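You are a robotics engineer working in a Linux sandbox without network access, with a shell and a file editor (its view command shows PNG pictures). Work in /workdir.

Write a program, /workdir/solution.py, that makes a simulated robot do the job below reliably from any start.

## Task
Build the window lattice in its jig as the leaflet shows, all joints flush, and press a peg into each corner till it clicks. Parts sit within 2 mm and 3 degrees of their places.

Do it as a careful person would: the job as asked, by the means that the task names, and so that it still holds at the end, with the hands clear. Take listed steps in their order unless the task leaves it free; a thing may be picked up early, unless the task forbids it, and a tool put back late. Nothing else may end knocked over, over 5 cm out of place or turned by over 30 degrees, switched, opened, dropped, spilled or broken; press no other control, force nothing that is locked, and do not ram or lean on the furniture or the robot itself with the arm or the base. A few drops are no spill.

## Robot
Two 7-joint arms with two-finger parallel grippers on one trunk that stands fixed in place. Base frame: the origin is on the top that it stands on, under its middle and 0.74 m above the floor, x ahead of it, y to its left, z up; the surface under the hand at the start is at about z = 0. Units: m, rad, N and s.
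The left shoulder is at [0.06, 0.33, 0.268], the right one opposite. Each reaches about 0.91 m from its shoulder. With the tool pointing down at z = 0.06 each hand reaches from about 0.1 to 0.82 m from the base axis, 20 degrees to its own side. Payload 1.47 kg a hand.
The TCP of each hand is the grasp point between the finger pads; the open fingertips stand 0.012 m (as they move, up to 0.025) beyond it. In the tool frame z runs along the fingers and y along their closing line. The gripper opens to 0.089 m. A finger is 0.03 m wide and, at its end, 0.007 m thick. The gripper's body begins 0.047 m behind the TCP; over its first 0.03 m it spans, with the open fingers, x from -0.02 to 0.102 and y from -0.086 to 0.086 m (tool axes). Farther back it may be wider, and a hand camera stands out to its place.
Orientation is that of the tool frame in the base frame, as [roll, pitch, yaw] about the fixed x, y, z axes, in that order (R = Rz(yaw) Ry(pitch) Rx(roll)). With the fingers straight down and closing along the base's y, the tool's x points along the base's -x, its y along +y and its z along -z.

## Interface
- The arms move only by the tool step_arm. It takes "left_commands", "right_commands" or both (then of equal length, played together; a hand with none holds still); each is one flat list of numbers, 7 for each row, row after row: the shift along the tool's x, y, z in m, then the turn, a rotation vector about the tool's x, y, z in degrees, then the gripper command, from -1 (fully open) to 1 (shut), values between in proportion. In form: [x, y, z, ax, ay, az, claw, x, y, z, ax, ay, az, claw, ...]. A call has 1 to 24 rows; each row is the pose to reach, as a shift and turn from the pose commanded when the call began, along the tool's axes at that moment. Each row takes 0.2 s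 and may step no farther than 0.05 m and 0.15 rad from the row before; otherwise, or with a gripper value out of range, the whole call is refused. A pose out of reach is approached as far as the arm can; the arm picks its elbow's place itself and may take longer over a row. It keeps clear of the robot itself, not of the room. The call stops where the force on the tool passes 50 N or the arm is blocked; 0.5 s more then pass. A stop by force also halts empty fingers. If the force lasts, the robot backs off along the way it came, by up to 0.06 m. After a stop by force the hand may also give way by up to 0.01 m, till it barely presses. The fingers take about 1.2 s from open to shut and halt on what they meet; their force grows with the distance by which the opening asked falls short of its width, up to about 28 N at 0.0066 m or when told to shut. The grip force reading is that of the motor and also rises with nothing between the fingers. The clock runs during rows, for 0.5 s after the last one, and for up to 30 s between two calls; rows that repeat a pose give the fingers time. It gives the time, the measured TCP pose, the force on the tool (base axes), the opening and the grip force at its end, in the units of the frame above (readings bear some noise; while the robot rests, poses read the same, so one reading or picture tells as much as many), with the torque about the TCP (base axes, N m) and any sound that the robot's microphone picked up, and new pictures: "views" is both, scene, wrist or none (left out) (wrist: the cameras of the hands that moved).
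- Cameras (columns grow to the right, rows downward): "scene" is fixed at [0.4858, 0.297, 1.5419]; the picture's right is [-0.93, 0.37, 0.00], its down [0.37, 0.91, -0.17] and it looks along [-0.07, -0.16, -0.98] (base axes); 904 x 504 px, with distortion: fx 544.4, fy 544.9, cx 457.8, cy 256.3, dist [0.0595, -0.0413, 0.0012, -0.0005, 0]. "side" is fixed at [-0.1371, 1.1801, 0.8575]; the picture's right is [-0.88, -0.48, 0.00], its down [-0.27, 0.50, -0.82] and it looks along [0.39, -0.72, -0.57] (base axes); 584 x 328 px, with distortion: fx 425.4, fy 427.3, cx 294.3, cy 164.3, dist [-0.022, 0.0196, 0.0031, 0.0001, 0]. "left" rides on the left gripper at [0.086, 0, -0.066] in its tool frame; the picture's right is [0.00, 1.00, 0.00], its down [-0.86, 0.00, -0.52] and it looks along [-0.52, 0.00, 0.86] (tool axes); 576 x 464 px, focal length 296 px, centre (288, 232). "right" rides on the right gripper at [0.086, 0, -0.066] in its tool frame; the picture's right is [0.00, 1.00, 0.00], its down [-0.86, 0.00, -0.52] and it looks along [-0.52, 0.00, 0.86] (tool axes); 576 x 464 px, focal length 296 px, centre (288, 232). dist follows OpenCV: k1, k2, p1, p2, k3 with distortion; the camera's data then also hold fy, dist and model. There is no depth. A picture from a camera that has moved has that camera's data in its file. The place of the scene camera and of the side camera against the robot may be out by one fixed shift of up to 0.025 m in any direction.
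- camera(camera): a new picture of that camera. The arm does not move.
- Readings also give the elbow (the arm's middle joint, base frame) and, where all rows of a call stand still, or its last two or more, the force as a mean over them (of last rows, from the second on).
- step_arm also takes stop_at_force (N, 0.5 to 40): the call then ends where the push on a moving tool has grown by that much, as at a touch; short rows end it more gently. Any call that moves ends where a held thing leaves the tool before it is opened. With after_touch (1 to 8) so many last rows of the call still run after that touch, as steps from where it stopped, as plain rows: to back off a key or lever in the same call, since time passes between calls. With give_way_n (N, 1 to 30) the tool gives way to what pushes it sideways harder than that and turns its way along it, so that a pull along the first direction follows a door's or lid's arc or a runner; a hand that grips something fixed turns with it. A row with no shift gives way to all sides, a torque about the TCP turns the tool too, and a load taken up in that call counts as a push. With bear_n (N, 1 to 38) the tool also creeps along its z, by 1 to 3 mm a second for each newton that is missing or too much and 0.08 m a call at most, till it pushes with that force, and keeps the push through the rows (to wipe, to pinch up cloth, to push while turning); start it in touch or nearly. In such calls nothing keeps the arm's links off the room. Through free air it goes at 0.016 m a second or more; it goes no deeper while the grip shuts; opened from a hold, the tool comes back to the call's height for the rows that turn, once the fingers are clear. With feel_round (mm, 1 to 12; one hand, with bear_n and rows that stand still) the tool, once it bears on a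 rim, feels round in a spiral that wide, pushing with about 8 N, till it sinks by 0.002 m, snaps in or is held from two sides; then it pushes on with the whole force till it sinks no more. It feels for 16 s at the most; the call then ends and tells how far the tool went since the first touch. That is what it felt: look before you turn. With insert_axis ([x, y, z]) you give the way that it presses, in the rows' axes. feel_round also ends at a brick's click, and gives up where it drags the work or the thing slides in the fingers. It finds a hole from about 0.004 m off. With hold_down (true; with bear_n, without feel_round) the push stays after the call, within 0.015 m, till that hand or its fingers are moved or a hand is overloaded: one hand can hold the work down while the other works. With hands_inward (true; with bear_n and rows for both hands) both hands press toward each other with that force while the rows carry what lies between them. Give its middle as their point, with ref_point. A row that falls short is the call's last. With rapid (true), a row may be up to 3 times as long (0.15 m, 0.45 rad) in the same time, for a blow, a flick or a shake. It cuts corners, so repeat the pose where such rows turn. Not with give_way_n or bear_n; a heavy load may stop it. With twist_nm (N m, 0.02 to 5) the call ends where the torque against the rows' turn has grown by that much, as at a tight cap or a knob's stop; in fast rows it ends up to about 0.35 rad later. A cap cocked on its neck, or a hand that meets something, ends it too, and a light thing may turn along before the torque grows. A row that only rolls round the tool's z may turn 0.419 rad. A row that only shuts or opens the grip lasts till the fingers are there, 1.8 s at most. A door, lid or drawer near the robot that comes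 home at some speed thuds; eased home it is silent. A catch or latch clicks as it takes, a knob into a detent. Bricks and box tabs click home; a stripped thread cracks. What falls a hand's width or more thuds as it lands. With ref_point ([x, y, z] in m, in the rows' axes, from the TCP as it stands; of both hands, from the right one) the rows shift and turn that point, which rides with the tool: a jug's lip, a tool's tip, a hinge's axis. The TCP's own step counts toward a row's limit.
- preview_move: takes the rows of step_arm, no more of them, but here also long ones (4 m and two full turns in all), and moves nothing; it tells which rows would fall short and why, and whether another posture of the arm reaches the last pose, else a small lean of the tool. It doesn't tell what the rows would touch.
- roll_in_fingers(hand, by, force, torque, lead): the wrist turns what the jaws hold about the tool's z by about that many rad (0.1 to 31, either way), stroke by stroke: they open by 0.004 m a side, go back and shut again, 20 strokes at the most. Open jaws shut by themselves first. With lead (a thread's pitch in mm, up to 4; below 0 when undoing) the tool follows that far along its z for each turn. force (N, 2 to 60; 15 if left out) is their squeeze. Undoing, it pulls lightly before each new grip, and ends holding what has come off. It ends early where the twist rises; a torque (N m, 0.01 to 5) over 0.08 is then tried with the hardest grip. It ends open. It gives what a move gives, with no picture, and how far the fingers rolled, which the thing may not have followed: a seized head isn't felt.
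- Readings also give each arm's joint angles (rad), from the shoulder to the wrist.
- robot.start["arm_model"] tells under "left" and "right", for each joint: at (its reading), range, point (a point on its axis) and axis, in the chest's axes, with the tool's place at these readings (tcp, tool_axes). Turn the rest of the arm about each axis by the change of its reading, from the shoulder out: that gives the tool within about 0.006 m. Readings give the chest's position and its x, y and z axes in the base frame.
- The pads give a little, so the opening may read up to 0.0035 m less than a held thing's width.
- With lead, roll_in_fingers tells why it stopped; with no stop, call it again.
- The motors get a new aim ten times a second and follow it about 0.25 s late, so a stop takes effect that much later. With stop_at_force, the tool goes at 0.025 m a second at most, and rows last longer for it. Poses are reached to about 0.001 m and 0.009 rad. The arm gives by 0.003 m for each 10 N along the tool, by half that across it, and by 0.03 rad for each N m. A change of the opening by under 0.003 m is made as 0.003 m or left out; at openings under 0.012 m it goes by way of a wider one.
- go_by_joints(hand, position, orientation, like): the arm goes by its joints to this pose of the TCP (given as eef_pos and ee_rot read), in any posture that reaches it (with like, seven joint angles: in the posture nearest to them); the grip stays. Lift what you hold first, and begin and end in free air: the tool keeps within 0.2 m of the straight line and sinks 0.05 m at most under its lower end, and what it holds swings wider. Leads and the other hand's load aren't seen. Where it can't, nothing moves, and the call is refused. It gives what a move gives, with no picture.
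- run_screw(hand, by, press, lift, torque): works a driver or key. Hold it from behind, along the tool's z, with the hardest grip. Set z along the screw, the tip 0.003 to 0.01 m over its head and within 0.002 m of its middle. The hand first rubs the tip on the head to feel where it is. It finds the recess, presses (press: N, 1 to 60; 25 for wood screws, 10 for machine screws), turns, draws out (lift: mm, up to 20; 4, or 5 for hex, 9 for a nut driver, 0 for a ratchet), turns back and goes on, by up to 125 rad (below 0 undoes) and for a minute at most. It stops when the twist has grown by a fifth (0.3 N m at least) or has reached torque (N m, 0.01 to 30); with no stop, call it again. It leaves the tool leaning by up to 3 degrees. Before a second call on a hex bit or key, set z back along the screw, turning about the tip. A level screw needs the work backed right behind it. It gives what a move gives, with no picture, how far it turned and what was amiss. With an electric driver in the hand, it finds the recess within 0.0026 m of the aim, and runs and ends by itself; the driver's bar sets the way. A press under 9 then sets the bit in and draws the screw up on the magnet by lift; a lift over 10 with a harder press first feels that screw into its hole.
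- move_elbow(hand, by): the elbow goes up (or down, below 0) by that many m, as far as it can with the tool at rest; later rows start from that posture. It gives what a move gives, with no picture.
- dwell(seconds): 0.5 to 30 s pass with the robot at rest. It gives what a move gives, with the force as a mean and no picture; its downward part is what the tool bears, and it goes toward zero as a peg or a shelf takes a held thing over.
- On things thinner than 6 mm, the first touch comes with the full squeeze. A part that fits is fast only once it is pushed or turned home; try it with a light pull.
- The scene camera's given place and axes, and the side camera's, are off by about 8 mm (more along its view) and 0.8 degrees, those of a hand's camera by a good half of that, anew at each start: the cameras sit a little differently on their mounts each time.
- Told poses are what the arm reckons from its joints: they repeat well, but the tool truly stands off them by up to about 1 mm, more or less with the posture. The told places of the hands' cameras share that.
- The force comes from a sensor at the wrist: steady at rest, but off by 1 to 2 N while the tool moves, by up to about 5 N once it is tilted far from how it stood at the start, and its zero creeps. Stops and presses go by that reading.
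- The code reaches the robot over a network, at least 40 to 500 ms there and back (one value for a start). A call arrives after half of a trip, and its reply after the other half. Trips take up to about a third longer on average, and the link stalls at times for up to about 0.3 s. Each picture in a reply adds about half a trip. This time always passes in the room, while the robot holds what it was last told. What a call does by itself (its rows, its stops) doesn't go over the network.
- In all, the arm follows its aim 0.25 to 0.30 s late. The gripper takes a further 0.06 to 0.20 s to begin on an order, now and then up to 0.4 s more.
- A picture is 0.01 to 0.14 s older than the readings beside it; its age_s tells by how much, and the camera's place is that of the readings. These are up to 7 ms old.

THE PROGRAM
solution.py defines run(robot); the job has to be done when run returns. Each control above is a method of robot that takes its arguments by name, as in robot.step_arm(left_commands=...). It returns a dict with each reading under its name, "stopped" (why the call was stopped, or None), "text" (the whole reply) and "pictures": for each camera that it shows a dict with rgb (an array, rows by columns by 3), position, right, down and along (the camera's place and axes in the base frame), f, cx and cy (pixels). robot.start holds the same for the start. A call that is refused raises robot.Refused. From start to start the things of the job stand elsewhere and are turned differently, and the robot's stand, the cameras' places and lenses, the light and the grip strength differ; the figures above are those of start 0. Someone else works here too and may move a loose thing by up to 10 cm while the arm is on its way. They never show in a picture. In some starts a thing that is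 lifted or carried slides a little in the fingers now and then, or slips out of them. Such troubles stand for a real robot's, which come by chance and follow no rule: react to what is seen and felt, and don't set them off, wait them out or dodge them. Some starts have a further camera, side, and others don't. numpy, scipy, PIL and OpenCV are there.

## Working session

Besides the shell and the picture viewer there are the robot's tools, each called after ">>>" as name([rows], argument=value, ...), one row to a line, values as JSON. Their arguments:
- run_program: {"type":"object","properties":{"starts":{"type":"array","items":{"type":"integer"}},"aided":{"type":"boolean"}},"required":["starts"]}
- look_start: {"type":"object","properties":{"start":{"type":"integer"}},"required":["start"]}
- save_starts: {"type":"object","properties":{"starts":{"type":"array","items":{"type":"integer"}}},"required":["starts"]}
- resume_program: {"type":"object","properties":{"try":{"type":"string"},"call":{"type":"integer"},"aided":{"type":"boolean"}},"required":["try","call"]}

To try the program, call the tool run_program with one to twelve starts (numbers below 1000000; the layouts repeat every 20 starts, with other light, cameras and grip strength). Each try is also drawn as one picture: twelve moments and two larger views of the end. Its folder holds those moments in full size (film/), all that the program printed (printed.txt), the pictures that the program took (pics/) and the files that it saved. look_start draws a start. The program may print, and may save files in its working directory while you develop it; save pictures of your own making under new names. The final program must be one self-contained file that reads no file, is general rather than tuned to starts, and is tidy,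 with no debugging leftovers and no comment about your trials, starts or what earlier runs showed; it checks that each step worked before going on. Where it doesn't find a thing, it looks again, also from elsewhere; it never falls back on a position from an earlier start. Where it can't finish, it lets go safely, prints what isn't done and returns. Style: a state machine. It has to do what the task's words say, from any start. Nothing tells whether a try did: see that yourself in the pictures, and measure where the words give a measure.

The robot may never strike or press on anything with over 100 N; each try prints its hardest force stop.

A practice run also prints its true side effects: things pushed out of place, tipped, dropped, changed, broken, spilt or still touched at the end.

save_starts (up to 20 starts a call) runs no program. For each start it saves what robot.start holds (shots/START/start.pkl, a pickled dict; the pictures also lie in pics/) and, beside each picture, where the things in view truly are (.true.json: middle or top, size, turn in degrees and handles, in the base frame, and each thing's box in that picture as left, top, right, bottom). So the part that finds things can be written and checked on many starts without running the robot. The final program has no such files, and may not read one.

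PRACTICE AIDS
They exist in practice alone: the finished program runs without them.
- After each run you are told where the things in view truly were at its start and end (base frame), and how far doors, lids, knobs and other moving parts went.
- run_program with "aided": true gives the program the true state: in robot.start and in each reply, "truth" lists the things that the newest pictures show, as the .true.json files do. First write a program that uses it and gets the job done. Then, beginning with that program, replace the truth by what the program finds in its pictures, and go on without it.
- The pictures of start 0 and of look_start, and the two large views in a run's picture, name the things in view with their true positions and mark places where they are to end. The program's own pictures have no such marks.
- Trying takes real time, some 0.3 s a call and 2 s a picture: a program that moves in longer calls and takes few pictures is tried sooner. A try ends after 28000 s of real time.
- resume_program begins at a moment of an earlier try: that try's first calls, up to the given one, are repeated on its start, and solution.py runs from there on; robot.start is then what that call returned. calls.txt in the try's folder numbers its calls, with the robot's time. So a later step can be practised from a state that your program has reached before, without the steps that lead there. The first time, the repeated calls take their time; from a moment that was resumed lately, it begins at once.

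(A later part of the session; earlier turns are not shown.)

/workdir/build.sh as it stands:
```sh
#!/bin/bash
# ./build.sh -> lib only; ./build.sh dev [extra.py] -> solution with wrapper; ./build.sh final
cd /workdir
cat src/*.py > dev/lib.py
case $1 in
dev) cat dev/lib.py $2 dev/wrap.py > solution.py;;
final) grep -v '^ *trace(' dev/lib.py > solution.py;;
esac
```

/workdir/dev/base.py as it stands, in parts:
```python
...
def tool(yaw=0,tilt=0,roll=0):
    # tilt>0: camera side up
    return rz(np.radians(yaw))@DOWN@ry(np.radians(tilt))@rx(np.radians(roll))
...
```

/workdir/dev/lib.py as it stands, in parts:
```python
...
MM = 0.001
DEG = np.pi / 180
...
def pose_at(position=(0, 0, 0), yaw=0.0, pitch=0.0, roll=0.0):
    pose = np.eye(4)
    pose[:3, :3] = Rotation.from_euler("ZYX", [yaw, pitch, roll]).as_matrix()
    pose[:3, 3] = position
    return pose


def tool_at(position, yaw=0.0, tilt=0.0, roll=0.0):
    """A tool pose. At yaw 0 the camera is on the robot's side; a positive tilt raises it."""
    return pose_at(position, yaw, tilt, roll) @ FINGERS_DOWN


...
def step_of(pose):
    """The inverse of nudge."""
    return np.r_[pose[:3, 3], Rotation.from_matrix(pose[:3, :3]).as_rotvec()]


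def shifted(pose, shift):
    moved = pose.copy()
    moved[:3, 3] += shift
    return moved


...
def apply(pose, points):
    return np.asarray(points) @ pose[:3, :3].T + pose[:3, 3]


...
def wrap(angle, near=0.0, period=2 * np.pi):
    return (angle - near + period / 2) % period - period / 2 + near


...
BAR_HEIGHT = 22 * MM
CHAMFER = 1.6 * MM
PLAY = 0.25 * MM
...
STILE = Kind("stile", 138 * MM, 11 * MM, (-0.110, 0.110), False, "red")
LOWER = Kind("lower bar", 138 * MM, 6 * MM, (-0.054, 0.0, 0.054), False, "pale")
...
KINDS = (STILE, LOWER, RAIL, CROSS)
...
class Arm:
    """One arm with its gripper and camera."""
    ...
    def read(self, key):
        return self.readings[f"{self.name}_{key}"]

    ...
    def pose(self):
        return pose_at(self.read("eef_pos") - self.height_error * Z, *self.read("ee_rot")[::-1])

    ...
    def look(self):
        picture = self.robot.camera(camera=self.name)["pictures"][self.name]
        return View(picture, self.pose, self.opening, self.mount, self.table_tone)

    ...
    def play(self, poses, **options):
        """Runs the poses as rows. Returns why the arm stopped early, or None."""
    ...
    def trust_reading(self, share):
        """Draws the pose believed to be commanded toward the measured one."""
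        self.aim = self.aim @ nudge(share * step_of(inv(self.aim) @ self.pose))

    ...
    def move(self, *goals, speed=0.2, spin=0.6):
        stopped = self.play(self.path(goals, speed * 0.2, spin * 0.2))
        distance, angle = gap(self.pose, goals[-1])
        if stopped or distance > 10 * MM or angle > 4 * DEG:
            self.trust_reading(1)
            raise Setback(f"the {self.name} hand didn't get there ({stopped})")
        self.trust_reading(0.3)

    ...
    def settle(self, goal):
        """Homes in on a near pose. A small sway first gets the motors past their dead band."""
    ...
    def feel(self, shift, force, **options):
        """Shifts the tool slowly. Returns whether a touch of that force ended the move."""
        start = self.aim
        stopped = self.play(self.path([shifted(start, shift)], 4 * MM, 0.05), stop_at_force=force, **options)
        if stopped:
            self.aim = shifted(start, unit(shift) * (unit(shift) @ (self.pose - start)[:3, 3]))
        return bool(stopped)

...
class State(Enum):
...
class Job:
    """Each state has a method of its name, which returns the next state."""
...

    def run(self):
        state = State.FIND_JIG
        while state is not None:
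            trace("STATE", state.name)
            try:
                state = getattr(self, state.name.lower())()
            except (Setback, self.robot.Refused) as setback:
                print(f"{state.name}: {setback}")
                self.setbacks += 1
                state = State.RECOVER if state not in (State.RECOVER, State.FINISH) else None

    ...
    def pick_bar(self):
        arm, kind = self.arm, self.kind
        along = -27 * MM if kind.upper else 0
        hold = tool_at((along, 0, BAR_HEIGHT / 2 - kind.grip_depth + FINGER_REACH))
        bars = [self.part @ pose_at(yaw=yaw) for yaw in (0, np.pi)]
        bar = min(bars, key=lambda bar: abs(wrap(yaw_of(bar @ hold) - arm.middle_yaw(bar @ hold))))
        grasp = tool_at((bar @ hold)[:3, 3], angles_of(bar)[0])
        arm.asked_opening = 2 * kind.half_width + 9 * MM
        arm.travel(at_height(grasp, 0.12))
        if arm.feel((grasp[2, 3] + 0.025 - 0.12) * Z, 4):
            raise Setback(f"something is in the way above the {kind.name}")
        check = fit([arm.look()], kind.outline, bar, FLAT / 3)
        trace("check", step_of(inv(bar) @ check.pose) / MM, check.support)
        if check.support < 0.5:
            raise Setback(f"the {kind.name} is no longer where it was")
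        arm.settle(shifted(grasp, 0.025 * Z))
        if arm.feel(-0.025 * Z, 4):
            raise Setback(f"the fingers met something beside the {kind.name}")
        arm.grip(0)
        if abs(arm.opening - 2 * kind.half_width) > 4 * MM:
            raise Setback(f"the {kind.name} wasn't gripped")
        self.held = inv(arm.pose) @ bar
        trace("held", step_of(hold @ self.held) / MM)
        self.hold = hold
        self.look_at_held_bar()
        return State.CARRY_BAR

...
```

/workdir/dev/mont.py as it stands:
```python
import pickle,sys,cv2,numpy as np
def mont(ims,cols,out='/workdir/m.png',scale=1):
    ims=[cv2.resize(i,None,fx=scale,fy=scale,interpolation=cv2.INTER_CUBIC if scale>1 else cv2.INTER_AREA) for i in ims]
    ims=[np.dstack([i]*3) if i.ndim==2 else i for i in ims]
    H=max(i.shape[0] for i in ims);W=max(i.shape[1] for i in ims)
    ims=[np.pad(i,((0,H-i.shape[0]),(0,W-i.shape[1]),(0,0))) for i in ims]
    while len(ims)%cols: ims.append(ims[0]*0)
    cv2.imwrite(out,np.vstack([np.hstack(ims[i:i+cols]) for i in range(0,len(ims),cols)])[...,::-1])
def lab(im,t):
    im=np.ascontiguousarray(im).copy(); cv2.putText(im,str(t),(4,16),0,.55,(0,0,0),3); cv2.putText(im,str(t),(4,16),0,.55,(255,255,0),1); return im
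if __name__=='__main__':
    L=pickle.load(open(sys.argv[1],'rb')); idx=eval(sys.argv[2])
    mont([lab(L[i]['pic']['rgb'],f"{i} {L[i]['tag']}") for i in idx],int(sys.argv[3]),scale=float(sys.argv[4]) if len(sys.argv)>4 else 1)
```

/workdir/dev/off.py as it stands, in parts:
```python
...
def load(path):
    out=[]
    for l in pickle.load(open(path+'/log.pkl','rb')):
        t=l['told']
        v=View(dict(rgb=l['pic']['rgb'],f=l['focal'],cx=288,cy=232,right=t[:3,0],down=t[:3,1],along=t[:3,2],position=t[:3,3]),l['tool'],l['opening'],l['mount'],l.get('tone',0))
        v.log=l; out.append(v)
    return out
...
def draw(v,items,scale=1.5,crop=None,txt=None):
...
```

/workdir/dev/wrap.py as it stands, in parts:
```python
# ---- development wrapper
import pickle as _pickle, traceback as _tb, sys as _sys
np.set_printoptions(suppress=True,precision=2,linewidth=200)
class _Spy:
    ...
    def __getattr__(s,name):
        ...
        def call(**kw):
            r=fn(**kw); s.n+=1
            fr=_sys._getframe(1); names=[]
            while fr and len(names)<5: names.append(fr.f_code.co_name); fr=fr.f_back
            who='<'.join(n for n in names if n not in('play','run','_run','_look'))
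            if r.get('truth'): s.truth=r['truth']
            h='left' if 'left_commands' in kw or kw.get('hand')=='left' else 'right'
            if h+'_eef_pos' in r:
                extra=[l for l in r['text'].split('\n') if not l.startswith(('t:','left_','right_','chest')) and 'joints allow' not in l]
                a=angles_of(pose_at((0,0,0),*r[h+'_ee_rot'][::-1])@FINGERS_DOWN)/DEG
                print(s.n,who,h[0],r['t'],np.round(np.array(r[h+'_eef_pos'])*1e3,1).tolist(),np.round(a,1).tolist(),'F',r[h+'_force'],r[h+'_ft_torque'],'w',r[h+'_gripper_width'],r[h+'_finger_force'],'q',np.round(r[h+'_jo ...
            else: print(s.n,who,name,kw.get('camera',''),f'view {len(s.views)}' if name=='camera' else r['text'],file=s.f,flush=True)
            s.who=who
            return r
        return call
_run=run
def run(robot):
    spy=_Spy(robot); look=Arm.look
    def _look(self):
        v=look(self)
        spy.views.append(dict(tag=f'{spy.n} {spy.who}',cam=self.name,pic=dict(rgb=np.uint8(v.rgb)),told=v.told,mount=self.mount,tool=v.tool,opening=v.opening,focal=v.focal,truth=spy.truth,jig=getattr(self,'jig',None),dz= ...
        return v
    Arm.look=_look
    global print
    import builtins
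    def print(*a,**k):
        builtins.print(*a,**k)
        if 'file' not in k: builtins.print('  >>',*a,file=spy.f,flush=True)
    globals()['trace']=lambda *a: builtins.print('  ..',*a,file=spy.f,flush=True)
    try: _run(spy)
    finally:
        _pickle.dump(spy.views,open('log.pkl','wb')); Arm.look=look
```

```bash
cd /workdir; for s in 0 1; do echo == $s; grep -E '^  (\.\.|>>)' runs/007_start$s/trace.txt | grep -E 'jig|height|check|held|proud|pressed|>>|fine' | cut -c6-100 | tr -s ' ' | tr '\n' '|' | sed 's/fine/\nfine/g' ; echo; done
```

```text
== 0
jig [372.53 -30.8 -0.03] [-0.02 0.03 -0.03] mount [ -7.41 -1.28 -10.22 4.01 1.59 3.48|height error -1.0000000000000044|jig [372.82 -30.63 0.02] [-0.04 0.02 -0.02] mount [ 0.15 -2.31 -1.24 3.33 1.85 8.24]|height error -3.469446951953614e-15|
fine [194.74 163.4 10.41] [ 1.22 -0.04 0.02] 0.6904761904761905|check [ 0.86 0.48 0. -0.01 -0.07 0.19] 0.8257575757575758|held [-0.11 0.27 -0.09 -1.3 -2.78 2.78]|held [ 0.83 0.27 -0.06 -1.11 -5.05 0.91] 0.8222222222222222|held [ 0.62 0.19 0.12 -1.27 -5.79 0.58] 0.8333333333333334|proud 2.7519618501672256 [-0.14 0.03 -2.75 0.28 -1.09 0.28]|pressed -0.09999999999999593|pressed -0.4000000000000045|
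fine [377.2 211.36 10.49] [-0.69 -0.03 0.01] 0.5952380952380952|check [-0.57 -0.07 0.12 0. -0.69 -0.25] 0.8181818181818182|held [0.36 0.18 0.19 1.36 2.5 1.95]|held [ 0.26 0.36 0.29 1.46 -3.73 1.22] 0.8|held [ 0.08 0.42 0.33 1.45 -2.05 1.29] 0.7666666666666667|proud -0.445602565439511 [ 0.35 0.17 0.45 2.54 -1.74 1.97]|pressed -0.30000000000000165|pressed -0.1999999999999988|
fine [347.58 255.17 10.58] [-1.6 -0.01 0.01] 0.6190476190476191|check [-0.53 -0.3 0.05 0. -0.21 0.41] 0.8282828282828283|held [ 0.62 0.12 -0.32 -1.82 0.13 -1.88]|held [ 0.35 0.32 -0.07 -1.93 -0.89 -0.81] 0.8333333333333334|held [-0.66 0.3 0.37 -1.95 0.01 3.59] 0.8245614035087719|proud 8.729468325815947 [-0.45 -0.43 -8.73 -0.04 -0.3 0.26]|held [-1.02 0.32 0.69 -2.01 -1.03 2.36] 0.7966101694915254|proud 9.255824091360914 [-0.06 -0.7 -9.26 3.2 -2.34 0.5 ]|held [-0.99 0.24 0.68 -2. -1.89 0.86] 0.7894736842105263|proud 4.436902634676117 [-1.18 0.1 -4.44 3.2 2.8 -1.01]|pressed -6.938893903907228e-15|pressed -0.1999999999999988|
fine [401.41 300.29 10.68] [-3.12 -0. 0.02] 0.6666666666666666|check [-0.27 -0.18 0.04 0. -0.04 -0.45] 0.8484848484848485|held [ 0.35 0.01 0.08 -1.95 2.08 1.55]|held [ 0.23 0.42 0.4 -2.09 1.84 0.43] 0.8333333333333334|held [-0.91 0.25 0.72 -2.1 4.08 2.31] 0.8103448275862069|proud 3.9983710978374054 [ 0.35 0.41 -4. -1.88 -5.22 0.53]|pressed -0.1999999999999988|pressed -0.09999999999999593|
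fine [345.25 350.38 10.68] [-3.79 -0.02 0.02] 0.6428571428571429|check [-0.48 -0.17 0.02 -0. -0.03 0.34] 0.8484848484848485|held [ 0.39 0.24 -0.13 -0.76 2.32 -1.08]|held [-0.87 0.43 0.42 -0.79 -2.08 0.29] 0.7068965517241379|held [-0.39 0.4 0.31 -0.84 -2.31 0.64] 0.8571428571428571|proud -0.09150655833905369 [ 0.17 0.09 0.09 -0.36 0.99 0.63]|pressed -0.1999999999999988|pressed -0.4000000000000045|
fine [ 336.51 -228.94 11.25] [-1.53 -0.01 -0.02] 1.0|check [ 0.19 -0.19 0.01 -0. -0.04 6.85] 0.17482517482517482|PICK_BAR: the rail is no longer where it was|
fine [ 270.78 -204.66 11.49] [-1.08 0.01 -0.01] 1.0|check [ 0.03 -0.02 0.03 0. -0.11 -1.72] 0.986013986013986|held [ 0.42 0.49 -0.01 -1.43 -0.2 -1.91]|held [ 0.26 -0.07 0.52 -1.31 -4.37 -0.78] 1.0|held [ 0.16 -0.25 0.34 -1.33 -0.76 -0.03] 0.9393939393939394|proud 0.8165609344052693 [ 0.18 0.52 -0.82 0.25 -0.17 2.4 ]|pressed -0.09999999999999593|pressed -0.30000000000000165|
fine [ 352.3 -280. 10.97] [-2.81 0.01 -0.02] 1.0|check [ 0.16 0.1 0.22 0.02 -1. -1.11] 0.951048951048951|held [ 0.83 0. 0.17 1.9 -0.19 -0.1 ]|held [ 0.66 -0.05 1.06 1.89 -3.76 0.35] 1.0|held [ 0.52 -0.27 0.75 1.84 4.55 1.03] 1.0|proud 0.866549137038139 [ 0.49 0.09 -0.87 1.26 1.13 -3.66]|pressed 6.938893903907228e-15|pressed -0.1999999999999988|
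fine [ 365.86 -334.12 11.46] [-0.42 -0.01 -0.02] 1.0|check [ 0.4 0.23 0.04 0.01 -0.12 0.37] 0.9649122807017544|held [ 0.1 0.14 0. 1.92 2.16 -0.31]|held [ 0.1 0.04 0.67 1.96 -4.69 0.97] 1.0|held [ 0.1 -0.23 1.08 2.05 -0.95 0.19] 0.9761904761904762|proud 1.328924498320505 [ 0.62 0.46 -1.33 5.05 -3.37 -2.81]|pressed 6.938893903907228e-15|pressed -0.30000000000000165|
fine [ 372.46 -366.01 11.55] [-0.07 -0.01 -0.03] 1.0|check [ 0.28 0.26 0.04 0.01 -0.11 -0.85] 1.0|held [ 0.11 0.44 -0.1 2.03 2.26 -1.29]|held [ 0.11 0.09 0.1 2.14 -4.57 0.86] 1.0|held [ 0.11 -0.37 1.39 2.3 2.6 1.3 ] 0.9761904761904762|proud 2.276509270040694 [ 0.18 0.28 -2.28 2.82 0.2 2.07]|pressed 0.4000000000000045|pressed 6.938893903907228e-15|
fine [ 382.65 -416.6 11.33] [-3.58 -0.02 -0.03] 1.0|check [ 0.82 -0.19 0.06 0.01 -0.24 -1.88] 0.9912280701754386|held [-0.59 0.05 0.3 2.1 5.28 -1.52]|held [-0.59 -0.02 0.84 2.13 -1.49 -1. ] 1.0|held [-0.6 -0.56 1.01 2.3 8.91 -1.75] 0.9772727272727273|proud 0.9064055092356249 [ 0.71 0.28 -0.91 0.81 2.51 1.12]|pressed 0.09999999999999593|pressed -0.30000000000000165|
fine [ 476.33 -480.49 11.43] [-1.78 -0.03 -0.03] 1.0|check [ 0.34 -0.38 0.03 0.01 -0.09 -1.02] 1.0|held [-0.37 0.04 0.15 -1.03 3.58 1.97]|held [-0.37 0.11 0.95 -1.03 -2.56 0.79] 1.0|held [-0.37 -0.35 1.8 -0.87 5.71 1.07] 0.9523809523809523|proud 1.7910835815345207 [ 0.63 0.38 -1.79 -1.21 -0.7 -1.7 ]|pressed 6.938893903907228e-15|pressed -0.09999999999999593|left to lay: 0|
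== 1
jig [323.24 -79.55 -0.05] [ 0. -0.01 0. ] mount [-1.19 0.3 -0.68 -8.18 2.97 0.82]|height error -0.5000000000000039|jig [323.29 -80.23 -0.02] [-0.07 -0. -0.02] mount [ 0.56 2.82 1.32 -7.66 -1.13 5.83]|height error -0.29999999999999816|
fine [285.91 102.34 10.61] [-4.77 -0.03 0. ] 0.75|check [-0. -0. 0.18 -0. -0.78 0.41] 0.8307692307692308|held [-0.19 -0.27 -0.09 -0.64 0.58 -1.25]|held [-0.16 -0.42 0.4 -0.31 -8.27 -0.18] 0.8297872340425532|held [-0.29 -0.34 0.48 -0.25 -7.53 0.31] 0.8936170212765957|proud 0.16262763823082782 [ 0.28 -0.42 -0.16 0.52 -7.48 -1.89]|pressed -0.1000000000000098|pressed -0.1000000000000098|
fine [319.19 159.6 10.78] [-0.08 -0.04 0.01] 0.7023809523809523|check [ 0.14 -0.27 0.05 0. -0.06 0.37] 0.823076923076923|held [-0.26 0.17 -0.32 3.43 -1.29 -1.47]|held [ 0.11 -0.31 0.32 3.96 -10.97 -0.49] 0.8191489361702128|held [-0.14 -0.22 0.13 3.96 -9.04 1.46] 0.8631578947368421|proud 3.1895319459310856 [ 0.15 -0.49 -3.19 1.3 -5.98 0.96]|pressed -0.4000000000000045|pressed -0.4000000000000045|
fine [422.94 205.48 10.96] [1.56 0.01 0.01] 0.8095238095238095|check [ 0.21 -0.06 0.07 -0. -0.08 -0.63] 0.8865979381443299|held [-0.14 -0.21 -0.04 -1.84 4.9 -0.8 ]|held [ 0.02 -0.26 0.39 -1.84 -2.18 -0.09] 0.8833333333333333|held [-1.29 -0.14 1.28 -1.87 3.86 2.65] 0.8166666666666667|proud 5.173223295950706 [ 0.93 0.12 -5.18 -2.06 -8.09 -2.26]|held [ -1.42 -0.3 1.87 -1.78 -20.07 1.67] 0.864406779661017|proud 9.70388246380699 [-0.01 -0.73 -9.71 1.87 -4.02 -1.24]|held [ -1.48 -0.14 1.78 -1.85 -23.88 1.83] 0.8666666666666667|proud 1.2258541510128256 [-0.66 -0.39 -1.24 -2.06 -2.83 -1.41]|pressed -0.1999999999999988|pressed -0.1999999999999988|
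fine [375.14 248.7 10.81] [-1.91 -0.02 0.02] 0.8571428571428571|check [ 0.08 0.02 0.08 0. -0.23 0.11] 0.9381443298969072|held [-0.11 0.43 -0.59 1.27 -1.63 -1.37]|held [-0. -0.24 0.05 1.47 -8.22 0.63] 0.85|held [-1.11 -0.19 0.81 1.49 -5.32 2.67] 0.8305084745762712|proud 4.836585034087911 [ 1.02 -0.31 -4.83 -0.23 -3.27 -0.26]|pressed -0.30000000000000165|pressed -0.4000000000000045|
fine [376.28 424.72 10.78] [10.88 -0.01 0.02] 0.7619047619047619|check [ 0.2 -0.2 0.02 0. 0.08 0.57] 0.865979381443299|held [-0.12 0.51 -0.72 0.09 2.2 -3.04]|held [-0.11 -0.21 0.11 0.27 -3.74 -0.15] 0.8833333333333333|held [-0.17 -0.17 -0.16 0.24 -4.01 1.23] 0.85|proud 0.37714234654593476 [-0.1 -0.06 -0.38 3.02 -1.96 1.19]|pressed -0.1000000000000098|pressed -0.1000000000000098|
fine [ 329.87 -264.63 10.9 ] [-4.25 -0.01 -0.02] 1.0|check [ 0.11 -0.1 -0.06 0. 0.54 0.64] 1.0|held [ 0.65 -0.27 -0.07 3.87 -0.8 -1.15]|held [ 0.92 0.14 -0.36 3.74 -0.98 -0.77] 1.0|held [ 0.93 0.11 -0.07 3.72 -2.54 -0.38] 1.0|proud -0.01885486279987192 [0.58 0.2 0.02 0.05 1.41 0.24]|pressed 0.09999999999999593|pressed -0.09999999999999593|
fine [ 334.59 -328.7 10.95] [-1.4 0.01 -0.02] 1.0|check [ 0.23 0.04 -0.04 -0.01 0.33 1.05] 1.0|held [ 0.41 0.1 0.05 -1.28 -0.11 -1.38]|held [ 0.31 0.08 -0.01 -1.27 -0.44 0.31] 0.972972972972973|held [ 0.45 -0.15 0.06 -1.21 -3.13 -1.39] 0.9594594594594594|proud -0.15809472499724725 [ 0.18 -0.01 0.16 -2.2 -0.18 1.26]|pressed 0.09999999999999593|pressed 0.09999999999999593|
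fine [ 315.05 -378.43 11.05] [ 3.07 0.01 -0.02] 1.0|check [-0.29 0.32 -0. -0. 0.05 0.23] 0.9818181818181818|held [-0.05 0.36 0.1 1.86 -2.22 1.61]|held [-0.06 0.23 0.7 1.91 -9.73 0.47] 1.0|held [-0.06 0.17 0.65 1.92 -4.17 0.27] 1.0|proud -0.024149985776017457 [ 0.38 -0.3 0.03 -0.16 -0.21 1.59]|pressed 6.938893903907228e-15|pressed 0.1999999999999988|
fine [ 298.22 -420.99 11.16] [ 3.28 0.01 -0.02] 1.0|check [-1.3 0.35 -0.04 -0. 0.26 -0.07] 0.9727272727272728|held [ 0.52 -0.2 -0.34 1.96 -0.23 -1.67]|held [ 0.51 0.16 -0.1 1.85 -6.86 0.9 ] 1.0|held [ 0.51 0.11 -0.62 1.86 2.03 0.35] 0.9772727272727273|proud -0.4105951029274857 [-0.1 0.24 0.41 -2.08 -0.02 1.52]|pressed 0.1999999999999988|pressed 0.09999999999999593|
fine [ 300.4 -478.59 11.21] [-0.15 0. -0.02] 0.9166666666666666|check [-0.4 0.25 -0.02 -0. 0.03 -0.78] 0.9727272727272728|held [ 0.14 -0.28 0.07 2.02 -2.02 -2.54]|held [ 0.14 0.02 -0.04 1.93 -5.57 -0.2 ] 1.0|CARRY_BAR: the right hand didn't get there (stopped in row 6 (right hand): the held thing left |
fine [ 300.38 -479.3 11.08] [-0.02 0.01 -0.02] 1.0|check [-0.4 -0.34 -0.01 0. 0.04 0.21] 0.9818181818181818|held [-0.28 -0.08 -0.02 -1.16 -0.24 -2.41]|held [-0.28 -0.08 -0.26 -1.17 -3.73 -2.4 ] 1.0|held [-0.29 0.1 0.09 -1.22 -4.61 -0.79] 0.9761904761904762|proud 0.11043826646497945 [ 0.32 0.42 -0.11 1.99 -0.65 2.66]|pressed -0.1999999999999988|pressed 0.1999999999999988|
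fine [ 373.27 -526.91 11.14] [ 0.68 -0. -0.03] 1.0|check [-0.34 0.31 -0.01 -0. 0.07 0.39] 0.9727272727272728|held [-0.34 -0.29 -0.11 -1.12 -2. -2.1 ]|held [-0.34 0.05 -0. -1.22 -4.78 -0.83] 1.0|held [-0.34 -0.01 0.15 -1.2 -2.88 -1.44] 1.0|proud 0.22085284340231381 [ 0.65 0.13 -0.22 -0.21 -0.92 -0.7 ]|pressed 0.1999999999999988|pressed 0.09999999999999593|left to lay: 0|
```

```bash
cd /workdir; grep -E 'jig \[|height e' runs/007_start2/trace.txt; cat > dev/t5.py <<'E'
from off import *
A=load('runs/007_start2');B=load('runs/007_start0')
for i,v in enumerate(B): print(i,v.log['tag'][:40],end='; ')
mont([draw(v,[],1) for v in (A[12],A[13],B[23],B[24],B[47],B[57])],3)
E
python3 dev/t5.py | sed 's/look<//g;s/look_at_held_bar/held/g'
```

```text
  .. jig [373.25 -30.64   0.04] [-0.1  -0.01 -0.  ] mount [-1.87  0.13 -2.65  1.59 -2.69  0.91]
  .. height error -0.29999999999999816
  .. jig [373.3  -31.1    0.03] [ 0.04 -0.01 -0.02] mount [-1.22 -0.46 -4.    4.81  9.19 -2.53]
  .. height error -0.5999999999999999
0 5 find_jig; 1 8 find_jig; 2 11 find_jig; 3 14 find_jig; 4 21 find_jig; 5 24 find_jig; 6 27 find_jig; 7 30 find_jig; 8 35 find_bar; 9 36 find_bar; 10 39 find_bar; 11 43 pick_bar; 12 48 held<pick_bar; 13 51 held<seat_bar; 14 67 find_bar; 15 70 find_bar; 16 74 pick_bar; 17 80 held<pick_bar; 18 82 held<seat_bar; 19 100 find_bar; 20 103 find_bar; 21 107 pick_bar; 22 112 held<pick_bar; 23 115 held<seat_bar; 24 124 held<seat_bar; 25 131 held<seat_bar; 26 149 find_bar; 27 152 find_bar; 28 156 pick_bar; 29 162 held<pick_bar; 30 165 held<seat_bar; 31 182 find_bar; 32 185 find_bar; 33 189 pick_bar; 34 194 held<pick_bar; 35 196 held<seat_bar; 36 216 find_bar; 37 217 find_bar; 38 220 find_bar; 39 224 pick_bar; 40 225 recover; 41 227 recover; 42 230 find_bar; 43 233 find_bar; 44 237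 pick_bar; 45 240 held<pick_bar; 46 243 held<seat_bar; 47 259 find_bar; 48 262 find_bar; 49 266 pick_bar; 50 270 held<pick_bar; 51 273 held<seat_bar; 52 287 find_bar; 53 290 find_bar; 54 294 pick_bar; 55 300 held<pick_bar; 56 303 held<seat_bar; 57 321 find_bar; 58 324 find_bar; 59 328 pick_bar; 60 332 held<pick_bar; 61 335 held<seat_bar; 62 349 find_bar; 63 352 find_bar; 64 356 pick_bar; 65 363 held<pick_bar; 66 366 held<seat_bar; 67 380 find_bar; 68 383 find_bar; 69 387 pick_bar; 70 394 held<pick_bar; 71 398 held<seat_bar; 72 413 finish; 
```

View /workdir/m.png

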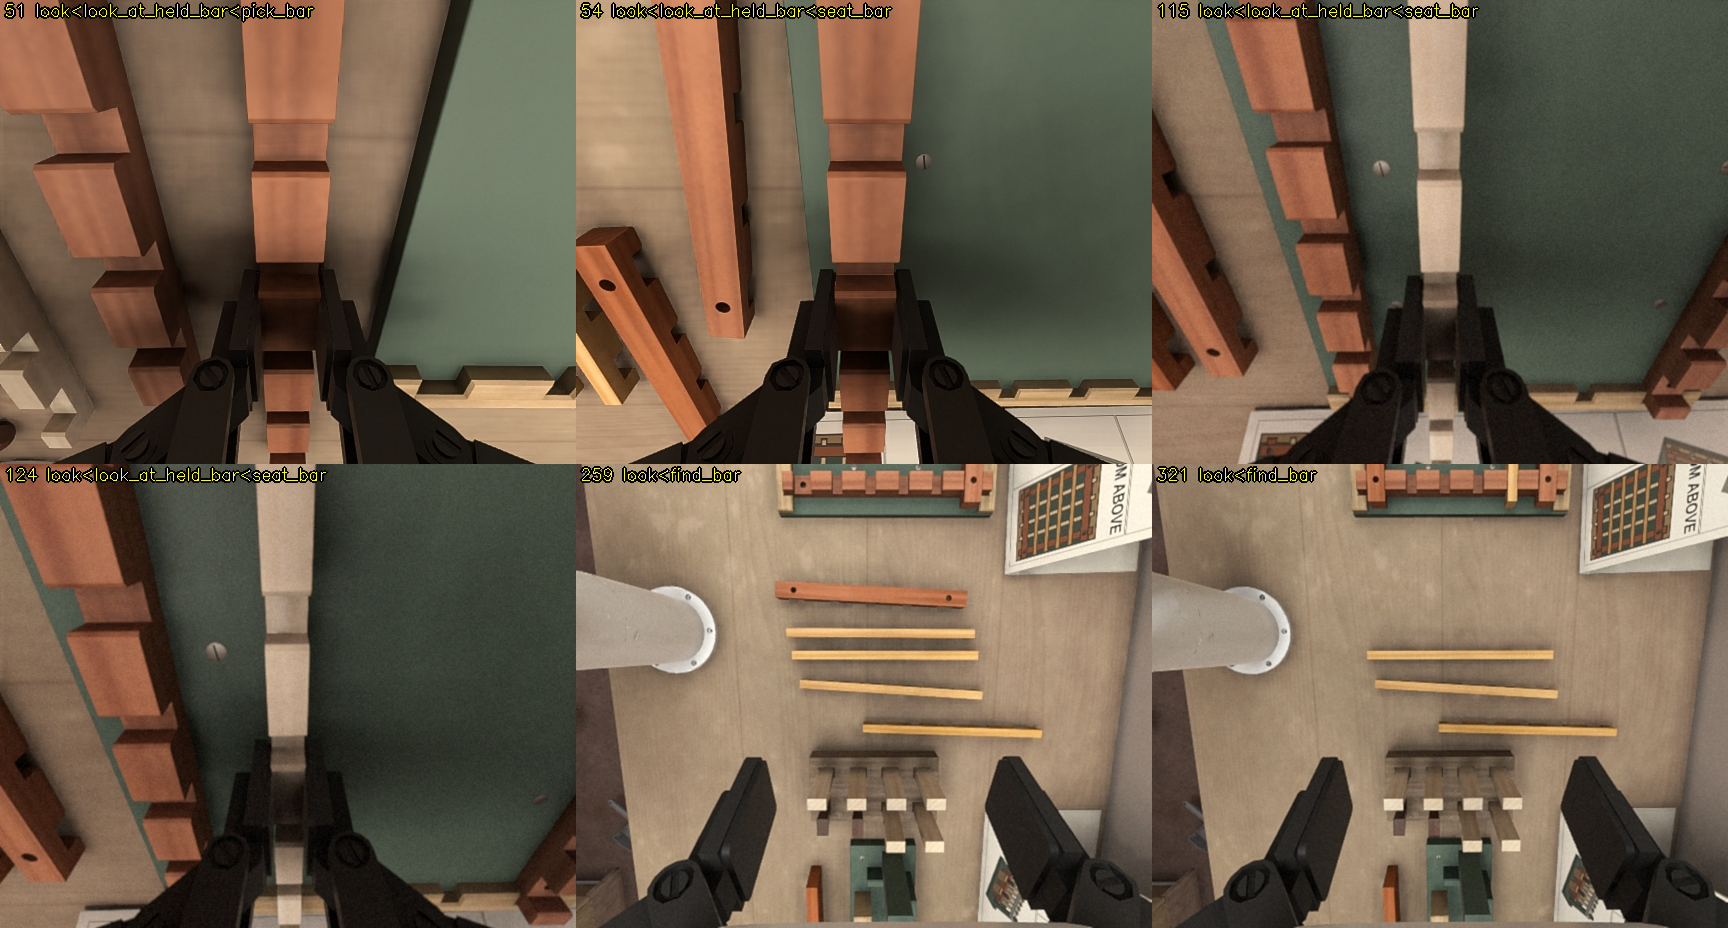

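```bash
cd /workdir; cat > dev/t5.py <<'E'
from off import *
ims=[]
for d,i,k in (('007_start2',12,STILE),('007_start0',12,STILE),('007_start1',12,STILE),('007_start0',22,LOWER),('007_start0',23,LOWER),('007_start1',22,LOWER),('007_start1',23,LOWER)):
    v=load('runs/'+d)[i]
    bar=v.tool@inv(tool_at((0,0,.011-.017+.025)))
    L,W,T=k.half_size
    a=np.array([(c+s*(w+1.6e-3),W+1e-3,T) for c,w in k.notches for s in(1,-1)]); b=np.array([(c+s*w,W+1e-3,T-1.6e-3) for c,w in k.notches for s in(1,-1)])
    im=draw(v,[apply(bar,a),(apply(bar,b),np.zeros(len(b)))],3)
    ims.append(im[270:960,288*3-90:288*3+150])
mont(ims,7)
E
python3 dev/t5.py
```

```text
(no output)
```

View /workdir/m.png

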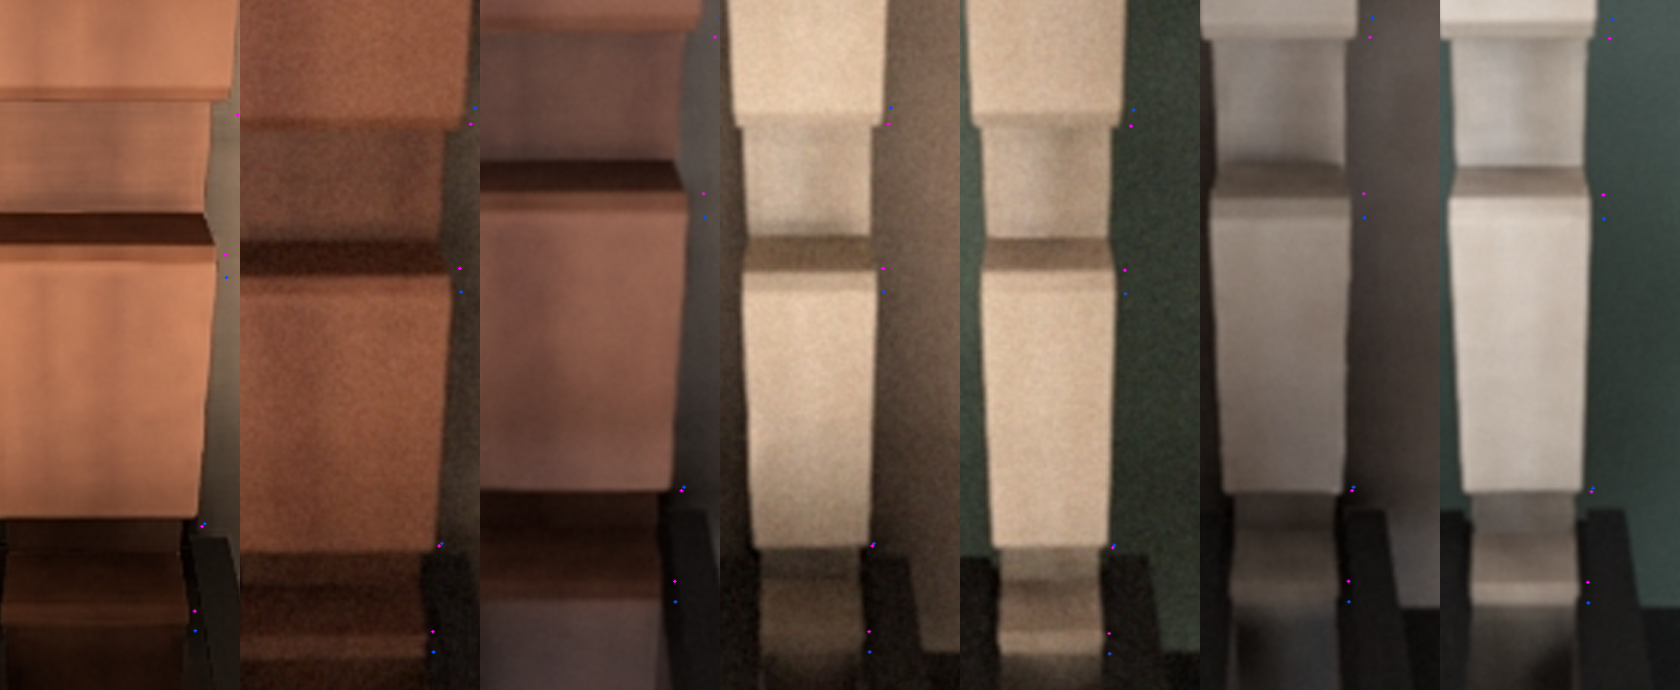

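```bash
cd /workdir; sed -i 's/^CHAMFER = 1.6/CHAMFER = 1.2/' src/b_kit.py
python3 - <<'E'
p='dev/wrap.py'; s=open(p).read()
s=s.replace('''    globals()['trace']=lambda *a: builtins.print('  ..',*a,file=spy.f,flush=True)
    try: _run(spy)
    finally:
''','''    snaps=[]
    def _trace(*a):
        builtins.print('  ..',*[round(float(x),2) if isinstance(x,(float,np.floating)) else x for x in a],*([f'@{spy.n}'] if a[0]=='STATE' else []),file=spy.f,flush=True)
        if a[0]=='STATE':
            j=_sys._getframe(1).f_locals['self']; b=_io.BytesIO(); pk=_pickle.Pickler(b); ids=_ids(spy,j); pk.persistent_id=lambda o: next((k for k,v in ids.items() if v is o),None)
            pk.dump((j.__dict__,{k:v for k,v in j.left.__dict__.items() if k!='readings'},{k:v for k,v in j.right.__dict__.items() if k!='readings'})); snaps.append((spy.n,a[1],b.getvalue()))
    globals()['trace']=_trace
    try:
        if 'RESUME' in globals():
            spy.n,name,blob=RESUME; j=Job(spy); up=_pickle.Unpickler(_io.BytesIO(blob)); up.persistent_load=_ids(spy,j).get
            for o,d in zip((j,j.left,j.right),up.load()): o.__dict__.update(d)
            experiment(j) if 'experiment' in globals() else j.run(State[name])
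        else: _run(spy)
    finally:
        _pickle.dump(snaps,open('snaps.pkl','wb'))
''').replace("import pickle as _pickle,","import io as _io, pickle as _pickle,").replace("_run=run\n","_run=run\ndef _ids(spy,j): return {'robot':spy,'L':j.left,'R':j.right,**{k.name:k for k in KINDS},**{s.name:s for s in State}}\n")
s=s.replace("extra or '',file","' '.join(extra).replace('the force on the tool changed by as much as was asked','force').split('; the commanded')[0],file")
open(p,'w').write(s)
p='src/g_job.py'; s=open(p).read()
s=s.replace('''    def run(self):
        state = State.FIND_JIG
''','''    def run(self, state=State.FIND_JIG):
''')
open(p,'w').write(s)
p='build.sh'; s=open(p).read()
s=s.replace("final)","""resume) (cat dev/lib.py $4; python3 -c "
import pickle
print('RESUME=',repr([s for s in pickle.load(open('runs/$2/snaps.pkl','rb')) if s[0]==$3][0]))"; cat dev/wrap.py) > solution.py;;
final)""")
open(p,'w').write(s)
E
head -5 runs/007_start0/calls.txt; sed -n '114,116p' runs/007_start0/calls.txt; grep -E '^(114|302) ' runs/007_start0/trace.txt
cat > dev/e5.py <<'E'
def run(robot):
    rd=dict(robot.start)
    upper=rd['right_gripper_width']<.02 and rd['right_eef_pos'][2]<.1
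    a=Arm(robot,'right' if upper else 'left',rd); a.asked_opening=0; a.height_error=-.001*upper
    g=tool_at([.307,-.003,.042],-np.pi/2) if upper else tool_at([.373,-.0845,.042],0)
    rise=.027 if upper else .013
    for mode in('wiggle','feel'):
      for dx,dy,dw in((0,1.2,0),(2.5,0,0),(0,2.5,0),(-2,-2,.3),(0,0,.7),(-4,0,0)):
        h=g@pose_at((dx*MM,dy*MM,0),dw*DEG)
        a.move(shifted(h,rise*Z),speed=.05); a.settle(shifted(h,rise*Z)); a.feel(-(rise+.004)*Z,6)
        p0=a.pose[2,3]-g[2,3]; t=rd['t']
        if mode=='wiggle':
            c=a.aim
            ph=np.arange(1,20)*60*DEG
            r=a.play([c@pose_at((r*np.cos(p),r*np.sin(p),0)) for r,p in zip(np.linspace(1.5,3.5,19)*MM,ph)]+[c],bear_n=10)
        else: r=a.play([a.aim]*2,bear_n=15,feel_round=5)
        print(mode,dx,dy,dw,'first',round(p0*1e3,1),step_of(inv(g)@a.pose)*1e3,a.force,a.read('ft_torque'),round(rd['t']-t,1),r and r[:150])
        a.trust_reading(1); a.move(shifted(a.aim,rise*Z),speed=.05)
    a.look()
E
./build.sh dev dev/e5.py
```

```text
1 0.3 s preview_move
2 4.5 s step_arm
3 4.8 s preview_move
4 6.8 s step_arm
5 7.1 s camera
114 211.4 s step_arm
115 211.8 s camera
116 213.5 s step_arm
114 move<carry_bar l 211.4 [371.6, -85.3, 81.0] [-0.2, -0.0, 0.0] F [-0.1, 0.3, -0.5] [-0.05, 0.0, 0.0] w 0.0122 27.7 q [1.0, 0.4, -0.1, 2.0, 0.0, 0.8, -2.2]  
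302 move<carry_bar r 562.9 [438.6, -4.3, 78.9] [-90.4, 0.3, -0.2] F [0.5, -0.4, -0.5] [0.05, 0.08, -0.02] w 0.0122 27.9 q [0.1, 0.4, 0.6, 2.1, -0.3, 0.7, -0.7]  
```

```bash
cd /workdir; sed -i 's/\[.307,-.003,.042\]/[.4386,-.004,.042]/' dev/e5.py; ./build.sh dev dev/e5.py
```

```text
(no output)
```

>>> resume_program(try="runs/007_start0", call=114)

```text
start 0: the program ran to its end; ended at 460 s after 96 calls; force stops 0; side effects: lt lower1 is still touched; picture: runs/008_start0/film.png
truly, at the start (base frame, m): lattice stile middle [0.195, 0.164, 0.011], turned -179.0 degrees; lower lattice bar middle [0.348, 0.256, 0.011], turned 178.0 degrees; lower lattice bar middle [0.401, 0.301, 0.011], turned -3.0 degrees; lower lattice bar middle [0.346, 0.351, 0.011], turned -4.0 degrees; lattice stile middle [0.378, 0.212, 0.011], turned -1.0 degrees; lattice rail middle [0.337, -0.229, 0.011], turned -2.0 degrees; cross lattice bar middle [0.367, -0.334, 0.011], turned 0.0 degrees; cross lattice bar middle [0.374, -0.366, 0.011], turned 0.0 degrees; cross lattice bar middle [0.383, -0.417, 0.011], turned -4.0 degrees; cross lattice bar middle [0.477, -0.48, 0.011], turned 178.0 degrees; lattice rail middle [0.353, -0.28, 0.011], turned -3.0 degrees; corner peg middle [0.498, 0.523, 0.008], turned -51.0 degrees; corner peg middle [0.202, 0.49, 0.008], turned 28.0 degrees; corner peg middle [0.546, 0.437, 0.008], turned 32.0 degrees; corner peg middle [0.278, 0.476, 0.008], turned 70.0 degrees; leaflet middle [0.638, -0.037, 0.133], turned -88.0 degrees
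truly, at the end (base frame, m): lattice stile middle [0.373, -0.14, 0.023], turned -180.0 degrees; lower lattice bar middle [0.372, -0.084, 0.038], turned 0.0 degrees; lower lattice bar middle [0.401, 0.301, 0.011], turned -3.0 degrees; lower lattice bar middle [0.346, 0.351, 0.011], turned -4.0 degrees; lattice stile middle [0.373, 0.08, 0.023], turned 0.0 degrees; lattice rail middle [0.337, -0.229, 0.011], turned -2.0 degrees; cross lattice bar middle [0.367, -0.334, 0.011], turned 0.0 degrees; cross lattice bar middle [0.374, -0.366, 0.011], turned 0.0 degrees; cross lattice bar middle [0.383, -0.417, 0.011], turned -4.0 degrees; cross lattice bar middle [0.477, -0.48, 0.011], turned 178.0 degrees; lattice rail middle [0.353, -0.28, 0.011], turned -3.0 degrees; corner peg middle [0.498, 0.523, 0.008], turned -51.0 degrees; corner peg middle [0.202, 0.49, 0.008], turned 28.0 degrees; corner peg middle [0.546, 0.437, 0.008], turned 32.0 degrees; corner peg middle [0.278, 0.476, 0.008], turned 70.0 degrees; leaflet middle [0.638, -0.037, 0.133], turned -88.0 degrees
wiggle 0 1.2 0 first -0.1 [ 0.3   0.1   0.3   1.59 -0.   -0.59] [-4.1  2.9 11.7] [0.13, -0.02, 0.02] 5.0 None
wiggle 2.5 0 0 first 3.9 [ 2.9  -0.8  -3.7  -0.59  2.   -3.59] [-3.2  3.3 11.5] [0.08, 0.35, 0.0] 4.9 None
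wiggle 0 2.5 0 first 8.2 [-0.1   0.7   1.7   0.57 14.    3.59] [-1.4 -2.6  4.4] [-0.09, 0.3, 0.11] 5.0 None
wiggle -2 -2 0.3 first 3.3 [-1.   -2.3  -2.6   3.63 -4.97 15.6 ] [-3.   2.9 10. ] [0.06, -0.16, -0.19] 4.9 None
wiggle 0 0 0.7 first 2.5 [ 0.3  -1.5  -2.1   1.65 -8.99 12.6 ] [-4.4  4.2 11.2] [0.06, -0.16, 0.01] 4.9 None
wiggle -4 0 0 first 2.1 [-3.  -0.4 -1.9  3.6 -3.   1.6] [-4.9  5.4 12.3] [0.05, -0.14, -0.06] 4.9 None
feel 0 1.2 0 first -2.4 [  0.3    0.2    3.9   -1.73 -25.99 -10.61] [2.5 0.5 7.7] [-0.09, 0.28, -0.75] 17.3 None
feel 2.5 0 0 first 0.7 [ -0.4    0.2    4.1  -10.57  -9.03   5.54] [-0.2  0.   1.3] [-0.04, 0.0, 0.08] 11.7 stopped in row 2 (left hand): it sank and bears again, or is held from two sides; the commanded pose is now the measured one
feel 0 2.5 0 first 0.0 [-0.6   0.5   3.8  -0.64 24.    3.6 ] [ 0.6 -0.2  0.6] [-0.02, 0.05, 0.0] 8.8 stopped in row 2 (left hand): it sank and bears again, or is held from two sides; the commanded pose is now the measured one
feel -2 -2 0.3 first 3.9 [-1.    0.5   3.9   1.57 26.    1.57] [-0.4  0.   1.3] [-0.02, -0.05, 0.03] 6.6 stopped in row 2 (left hand): it sank and bears again, or is held from two sides; the commanded pose is now the measured one
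feel 0 0 0.7 first -3.9 [  0.1   -0.5    3.9  -15.57 -11.04   4.51] [0.7 9.  7.2] [0.03, -0.03, 0.4] 17.5 None
feel -4 0 0 first 2.9 [-0.3   0.1   4.5  -0.41  2.    1.59] [0.  0.7 1.2] [-0.04, -0.01, 0.03] 9.8 stopped in row 2 (left hand): it sank and bears again, or is held from two sides; the commanded pose is now the measured one
```

>>> resume_program(try="runs/007_start0", call=302)

```text
start 0: the program ran to its end; ended at 807 s after 99 calls; force stops 0; side effects: lt upper1 is still touched; picture: runs/009_start0/film.png
truly, at the start (base frame, m): lattice stile middle [0.195, 0.164, 0.011], turned -179.0 degrees; lower lattice bar middle [0.348, 0.256, 0.011], turned 178.0 degrees; lower lattice bar middle [0.401, 0.301, 0.011], turned -3.0 degrees; lower lattice bar middle [0.346, 0.351, 0.011], turned -4.0 degrees; lattice stile middle [0.378, 0.212, 0.011], turned -1.0 degrees; lattice rail middle [0.337, -0.229, 0.011], turned -2.0 degrees; cross lattice bar middle [0.367, -0.334, 0.011], turned 0.0 degrees; cross lattice bar middle [0.374, -0.366, 0.011], turned 0.0 degrees; cross lattice bar middle [0.383, -0.417, 0.011], turned -4.0 degrees; cross lattice bar middle [0.477, -0.48, 0.011], turned 178.0 degrees; lattice rail middle [0.353, -0.28, 0.011], turned -3.0 degrees; corner peg middle [0.498, 0.523, 0.008], turned -51.0 degrees; corner peg middle [0.202, 0.49, 0.008], turned 28.0 degrees; corner peg middle [0.546, 0.437, 0.008], turned 32.0 degrees; corner peg middle [0.278, 0.476, 0.008], turned 70.0 degrees; leaflet middle [0.638, -0.037, 0.133], turned -88.0 degrees
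truly, at the end (base frame, m): lattice stile middle [0.373, -0.14, 0.023], turned -180.0 degrees; lower lattice bar middle [0.373, -0.084, 0.023], turned 0.0 degrees; lower lattice bar middle [0.373, -0.03, 0.023], turned 180.0 degrees; lower lattice bar middle [0.373, 0.024, 0.023], turned 0.0 degrees; lattice stile middle [0.373, 0.08, 0.023], turned 0.0 degrees; lattice rail middle [0.485, -0.03, 0.023], turned 90.0 degrees; cross lattice bar middle [0.439, -0.03, 0.05], turned 90.0 degrees; cross lattice bar middle [0.374, -0.366, 0.011], turned 0.0 degrees; cross lattice bar middle [0.383, -0.417, 0.011], turned -4.0 degrees; cross lattice bar middle [0.477, -0.48, 0.011], turned 178.0 degrees; lattice rail middle [0.261, -0.03, 0.023], turned 90.0 degrees; corner peg middle [0.498, 0.523, 0.008], turned -51.0 degrees; corner peg middle [0.202, 0.49, 0.008], turned 28.0 degrees; corner peg middle [0.546, 0.437, 0.008], turned 32.0 degrees; corner peg middle [0.278, 0.476, 0.008], turned 70.0 degrees; leaflet middle [0.638, -0.037, 0.133], turned -88.0 degrees
wiggle 0 1.2 0 first 10.2 [ 0.9   1.1   0.1   1.59 -2.   -0.2 ] [-2.1 -0.8  6.3] [-0.22, 0.22, -0.06] 4.9 None
wiggle 2.5 0 0 first 10.8 [  2.4    1.   -10.6    0.41  -0.    -0.2 ] [-2.7 -3.1  9. ] [-0.13, 0.23, -0.03] 4.9 None
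wiggle 0 2.5 0 first 10.5 [  1.2    3.8  -10.3   -4.59  -4.    -0.21] [-1.6 -1.5  7.9] [-0.19, 0.09, -0.06] 5.0 None
wiggle -2 -2 0.3 first 21.3 [ 0.9   0.1   1.1  -3.59  2.    1.8 ] [1.4 1.7 7.5] [-0.13, 0.08, -0.01] 5.0 None
wiggle 0 0 0.7 first -1.2 [ 1.2  0.3  1.6 -0.4 -1.   6.8] [-1.5 -0.9  7.7] [-0.15, 0.18, 0.08] 4.9 None
wiggle -4 0 0 first 9.2 [-0.2   0.2  -3.3  -3.58  7.01 -4.19] [2.2 6.3 0.4] [0.01, 0.05, -0.03] 4.9 None
feel 0 1.2 0 first 7.2 [ -0.1   -0.7    3.5  -17.6    4.98   1.84] [13.1  4.6  4.7] [-0.21, 0.06, 0.02] 18.2 None
feel 2.5 0 0 first 17.6 [ 0.9  -0.1   3.4  -0.41 -2.   -1.2 ] [ 0.4 -0.6  1. ] [-0.16, 0.1, -0.05] 5.0 stopped in row 2 (right hand): it sank and bears again, or is held from two sides; the commanded pose is now the measured one
feel 0 2.5 0 first 7.5 [  0.2   -0.1    4.1    1.57 -17.    -3.19] [ 0.7  0.4 -0.1] [-0.07, 0.12, -0.06] 13.2 stopped in row 2 (right hand): it sank and bears again, or is held from two sides; the commanded pose is now the measured one
feel -2 -2 0.3 first 6.7 [-0.1  -0.2   4.4   1.59 -0.   -0.2 ] [-0.2  0.4  0.7] [-0.05, 0.1, -0.03] 5.5 stopped in row 2 (right hand): it sank and bears again, or is held from two sides; the commanded pose is now the measured one
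feel 0 0 0.7 first -3.2 [ 1.1   0.6   4.2   3.6  -1.99  3.8 ] [0.6 0.9 0.2] [-0.06, 0.08, -0.01] 7.3 stopped in row 2 (right hand): it sank and bears again, or is held from two sides; the commanded pose is now the measured one
feel -4 0 0 first 6.5 [ 0.2  -0.1   4.2   1.59  2.    1.79] [ 0.2 -0.1  0.1] [-0.09, 0.05, 0.02] 8.2 stopped in row 2 (right hand): it sank and bears again, or is held from two sides; the commanded pose is now the measured one
```

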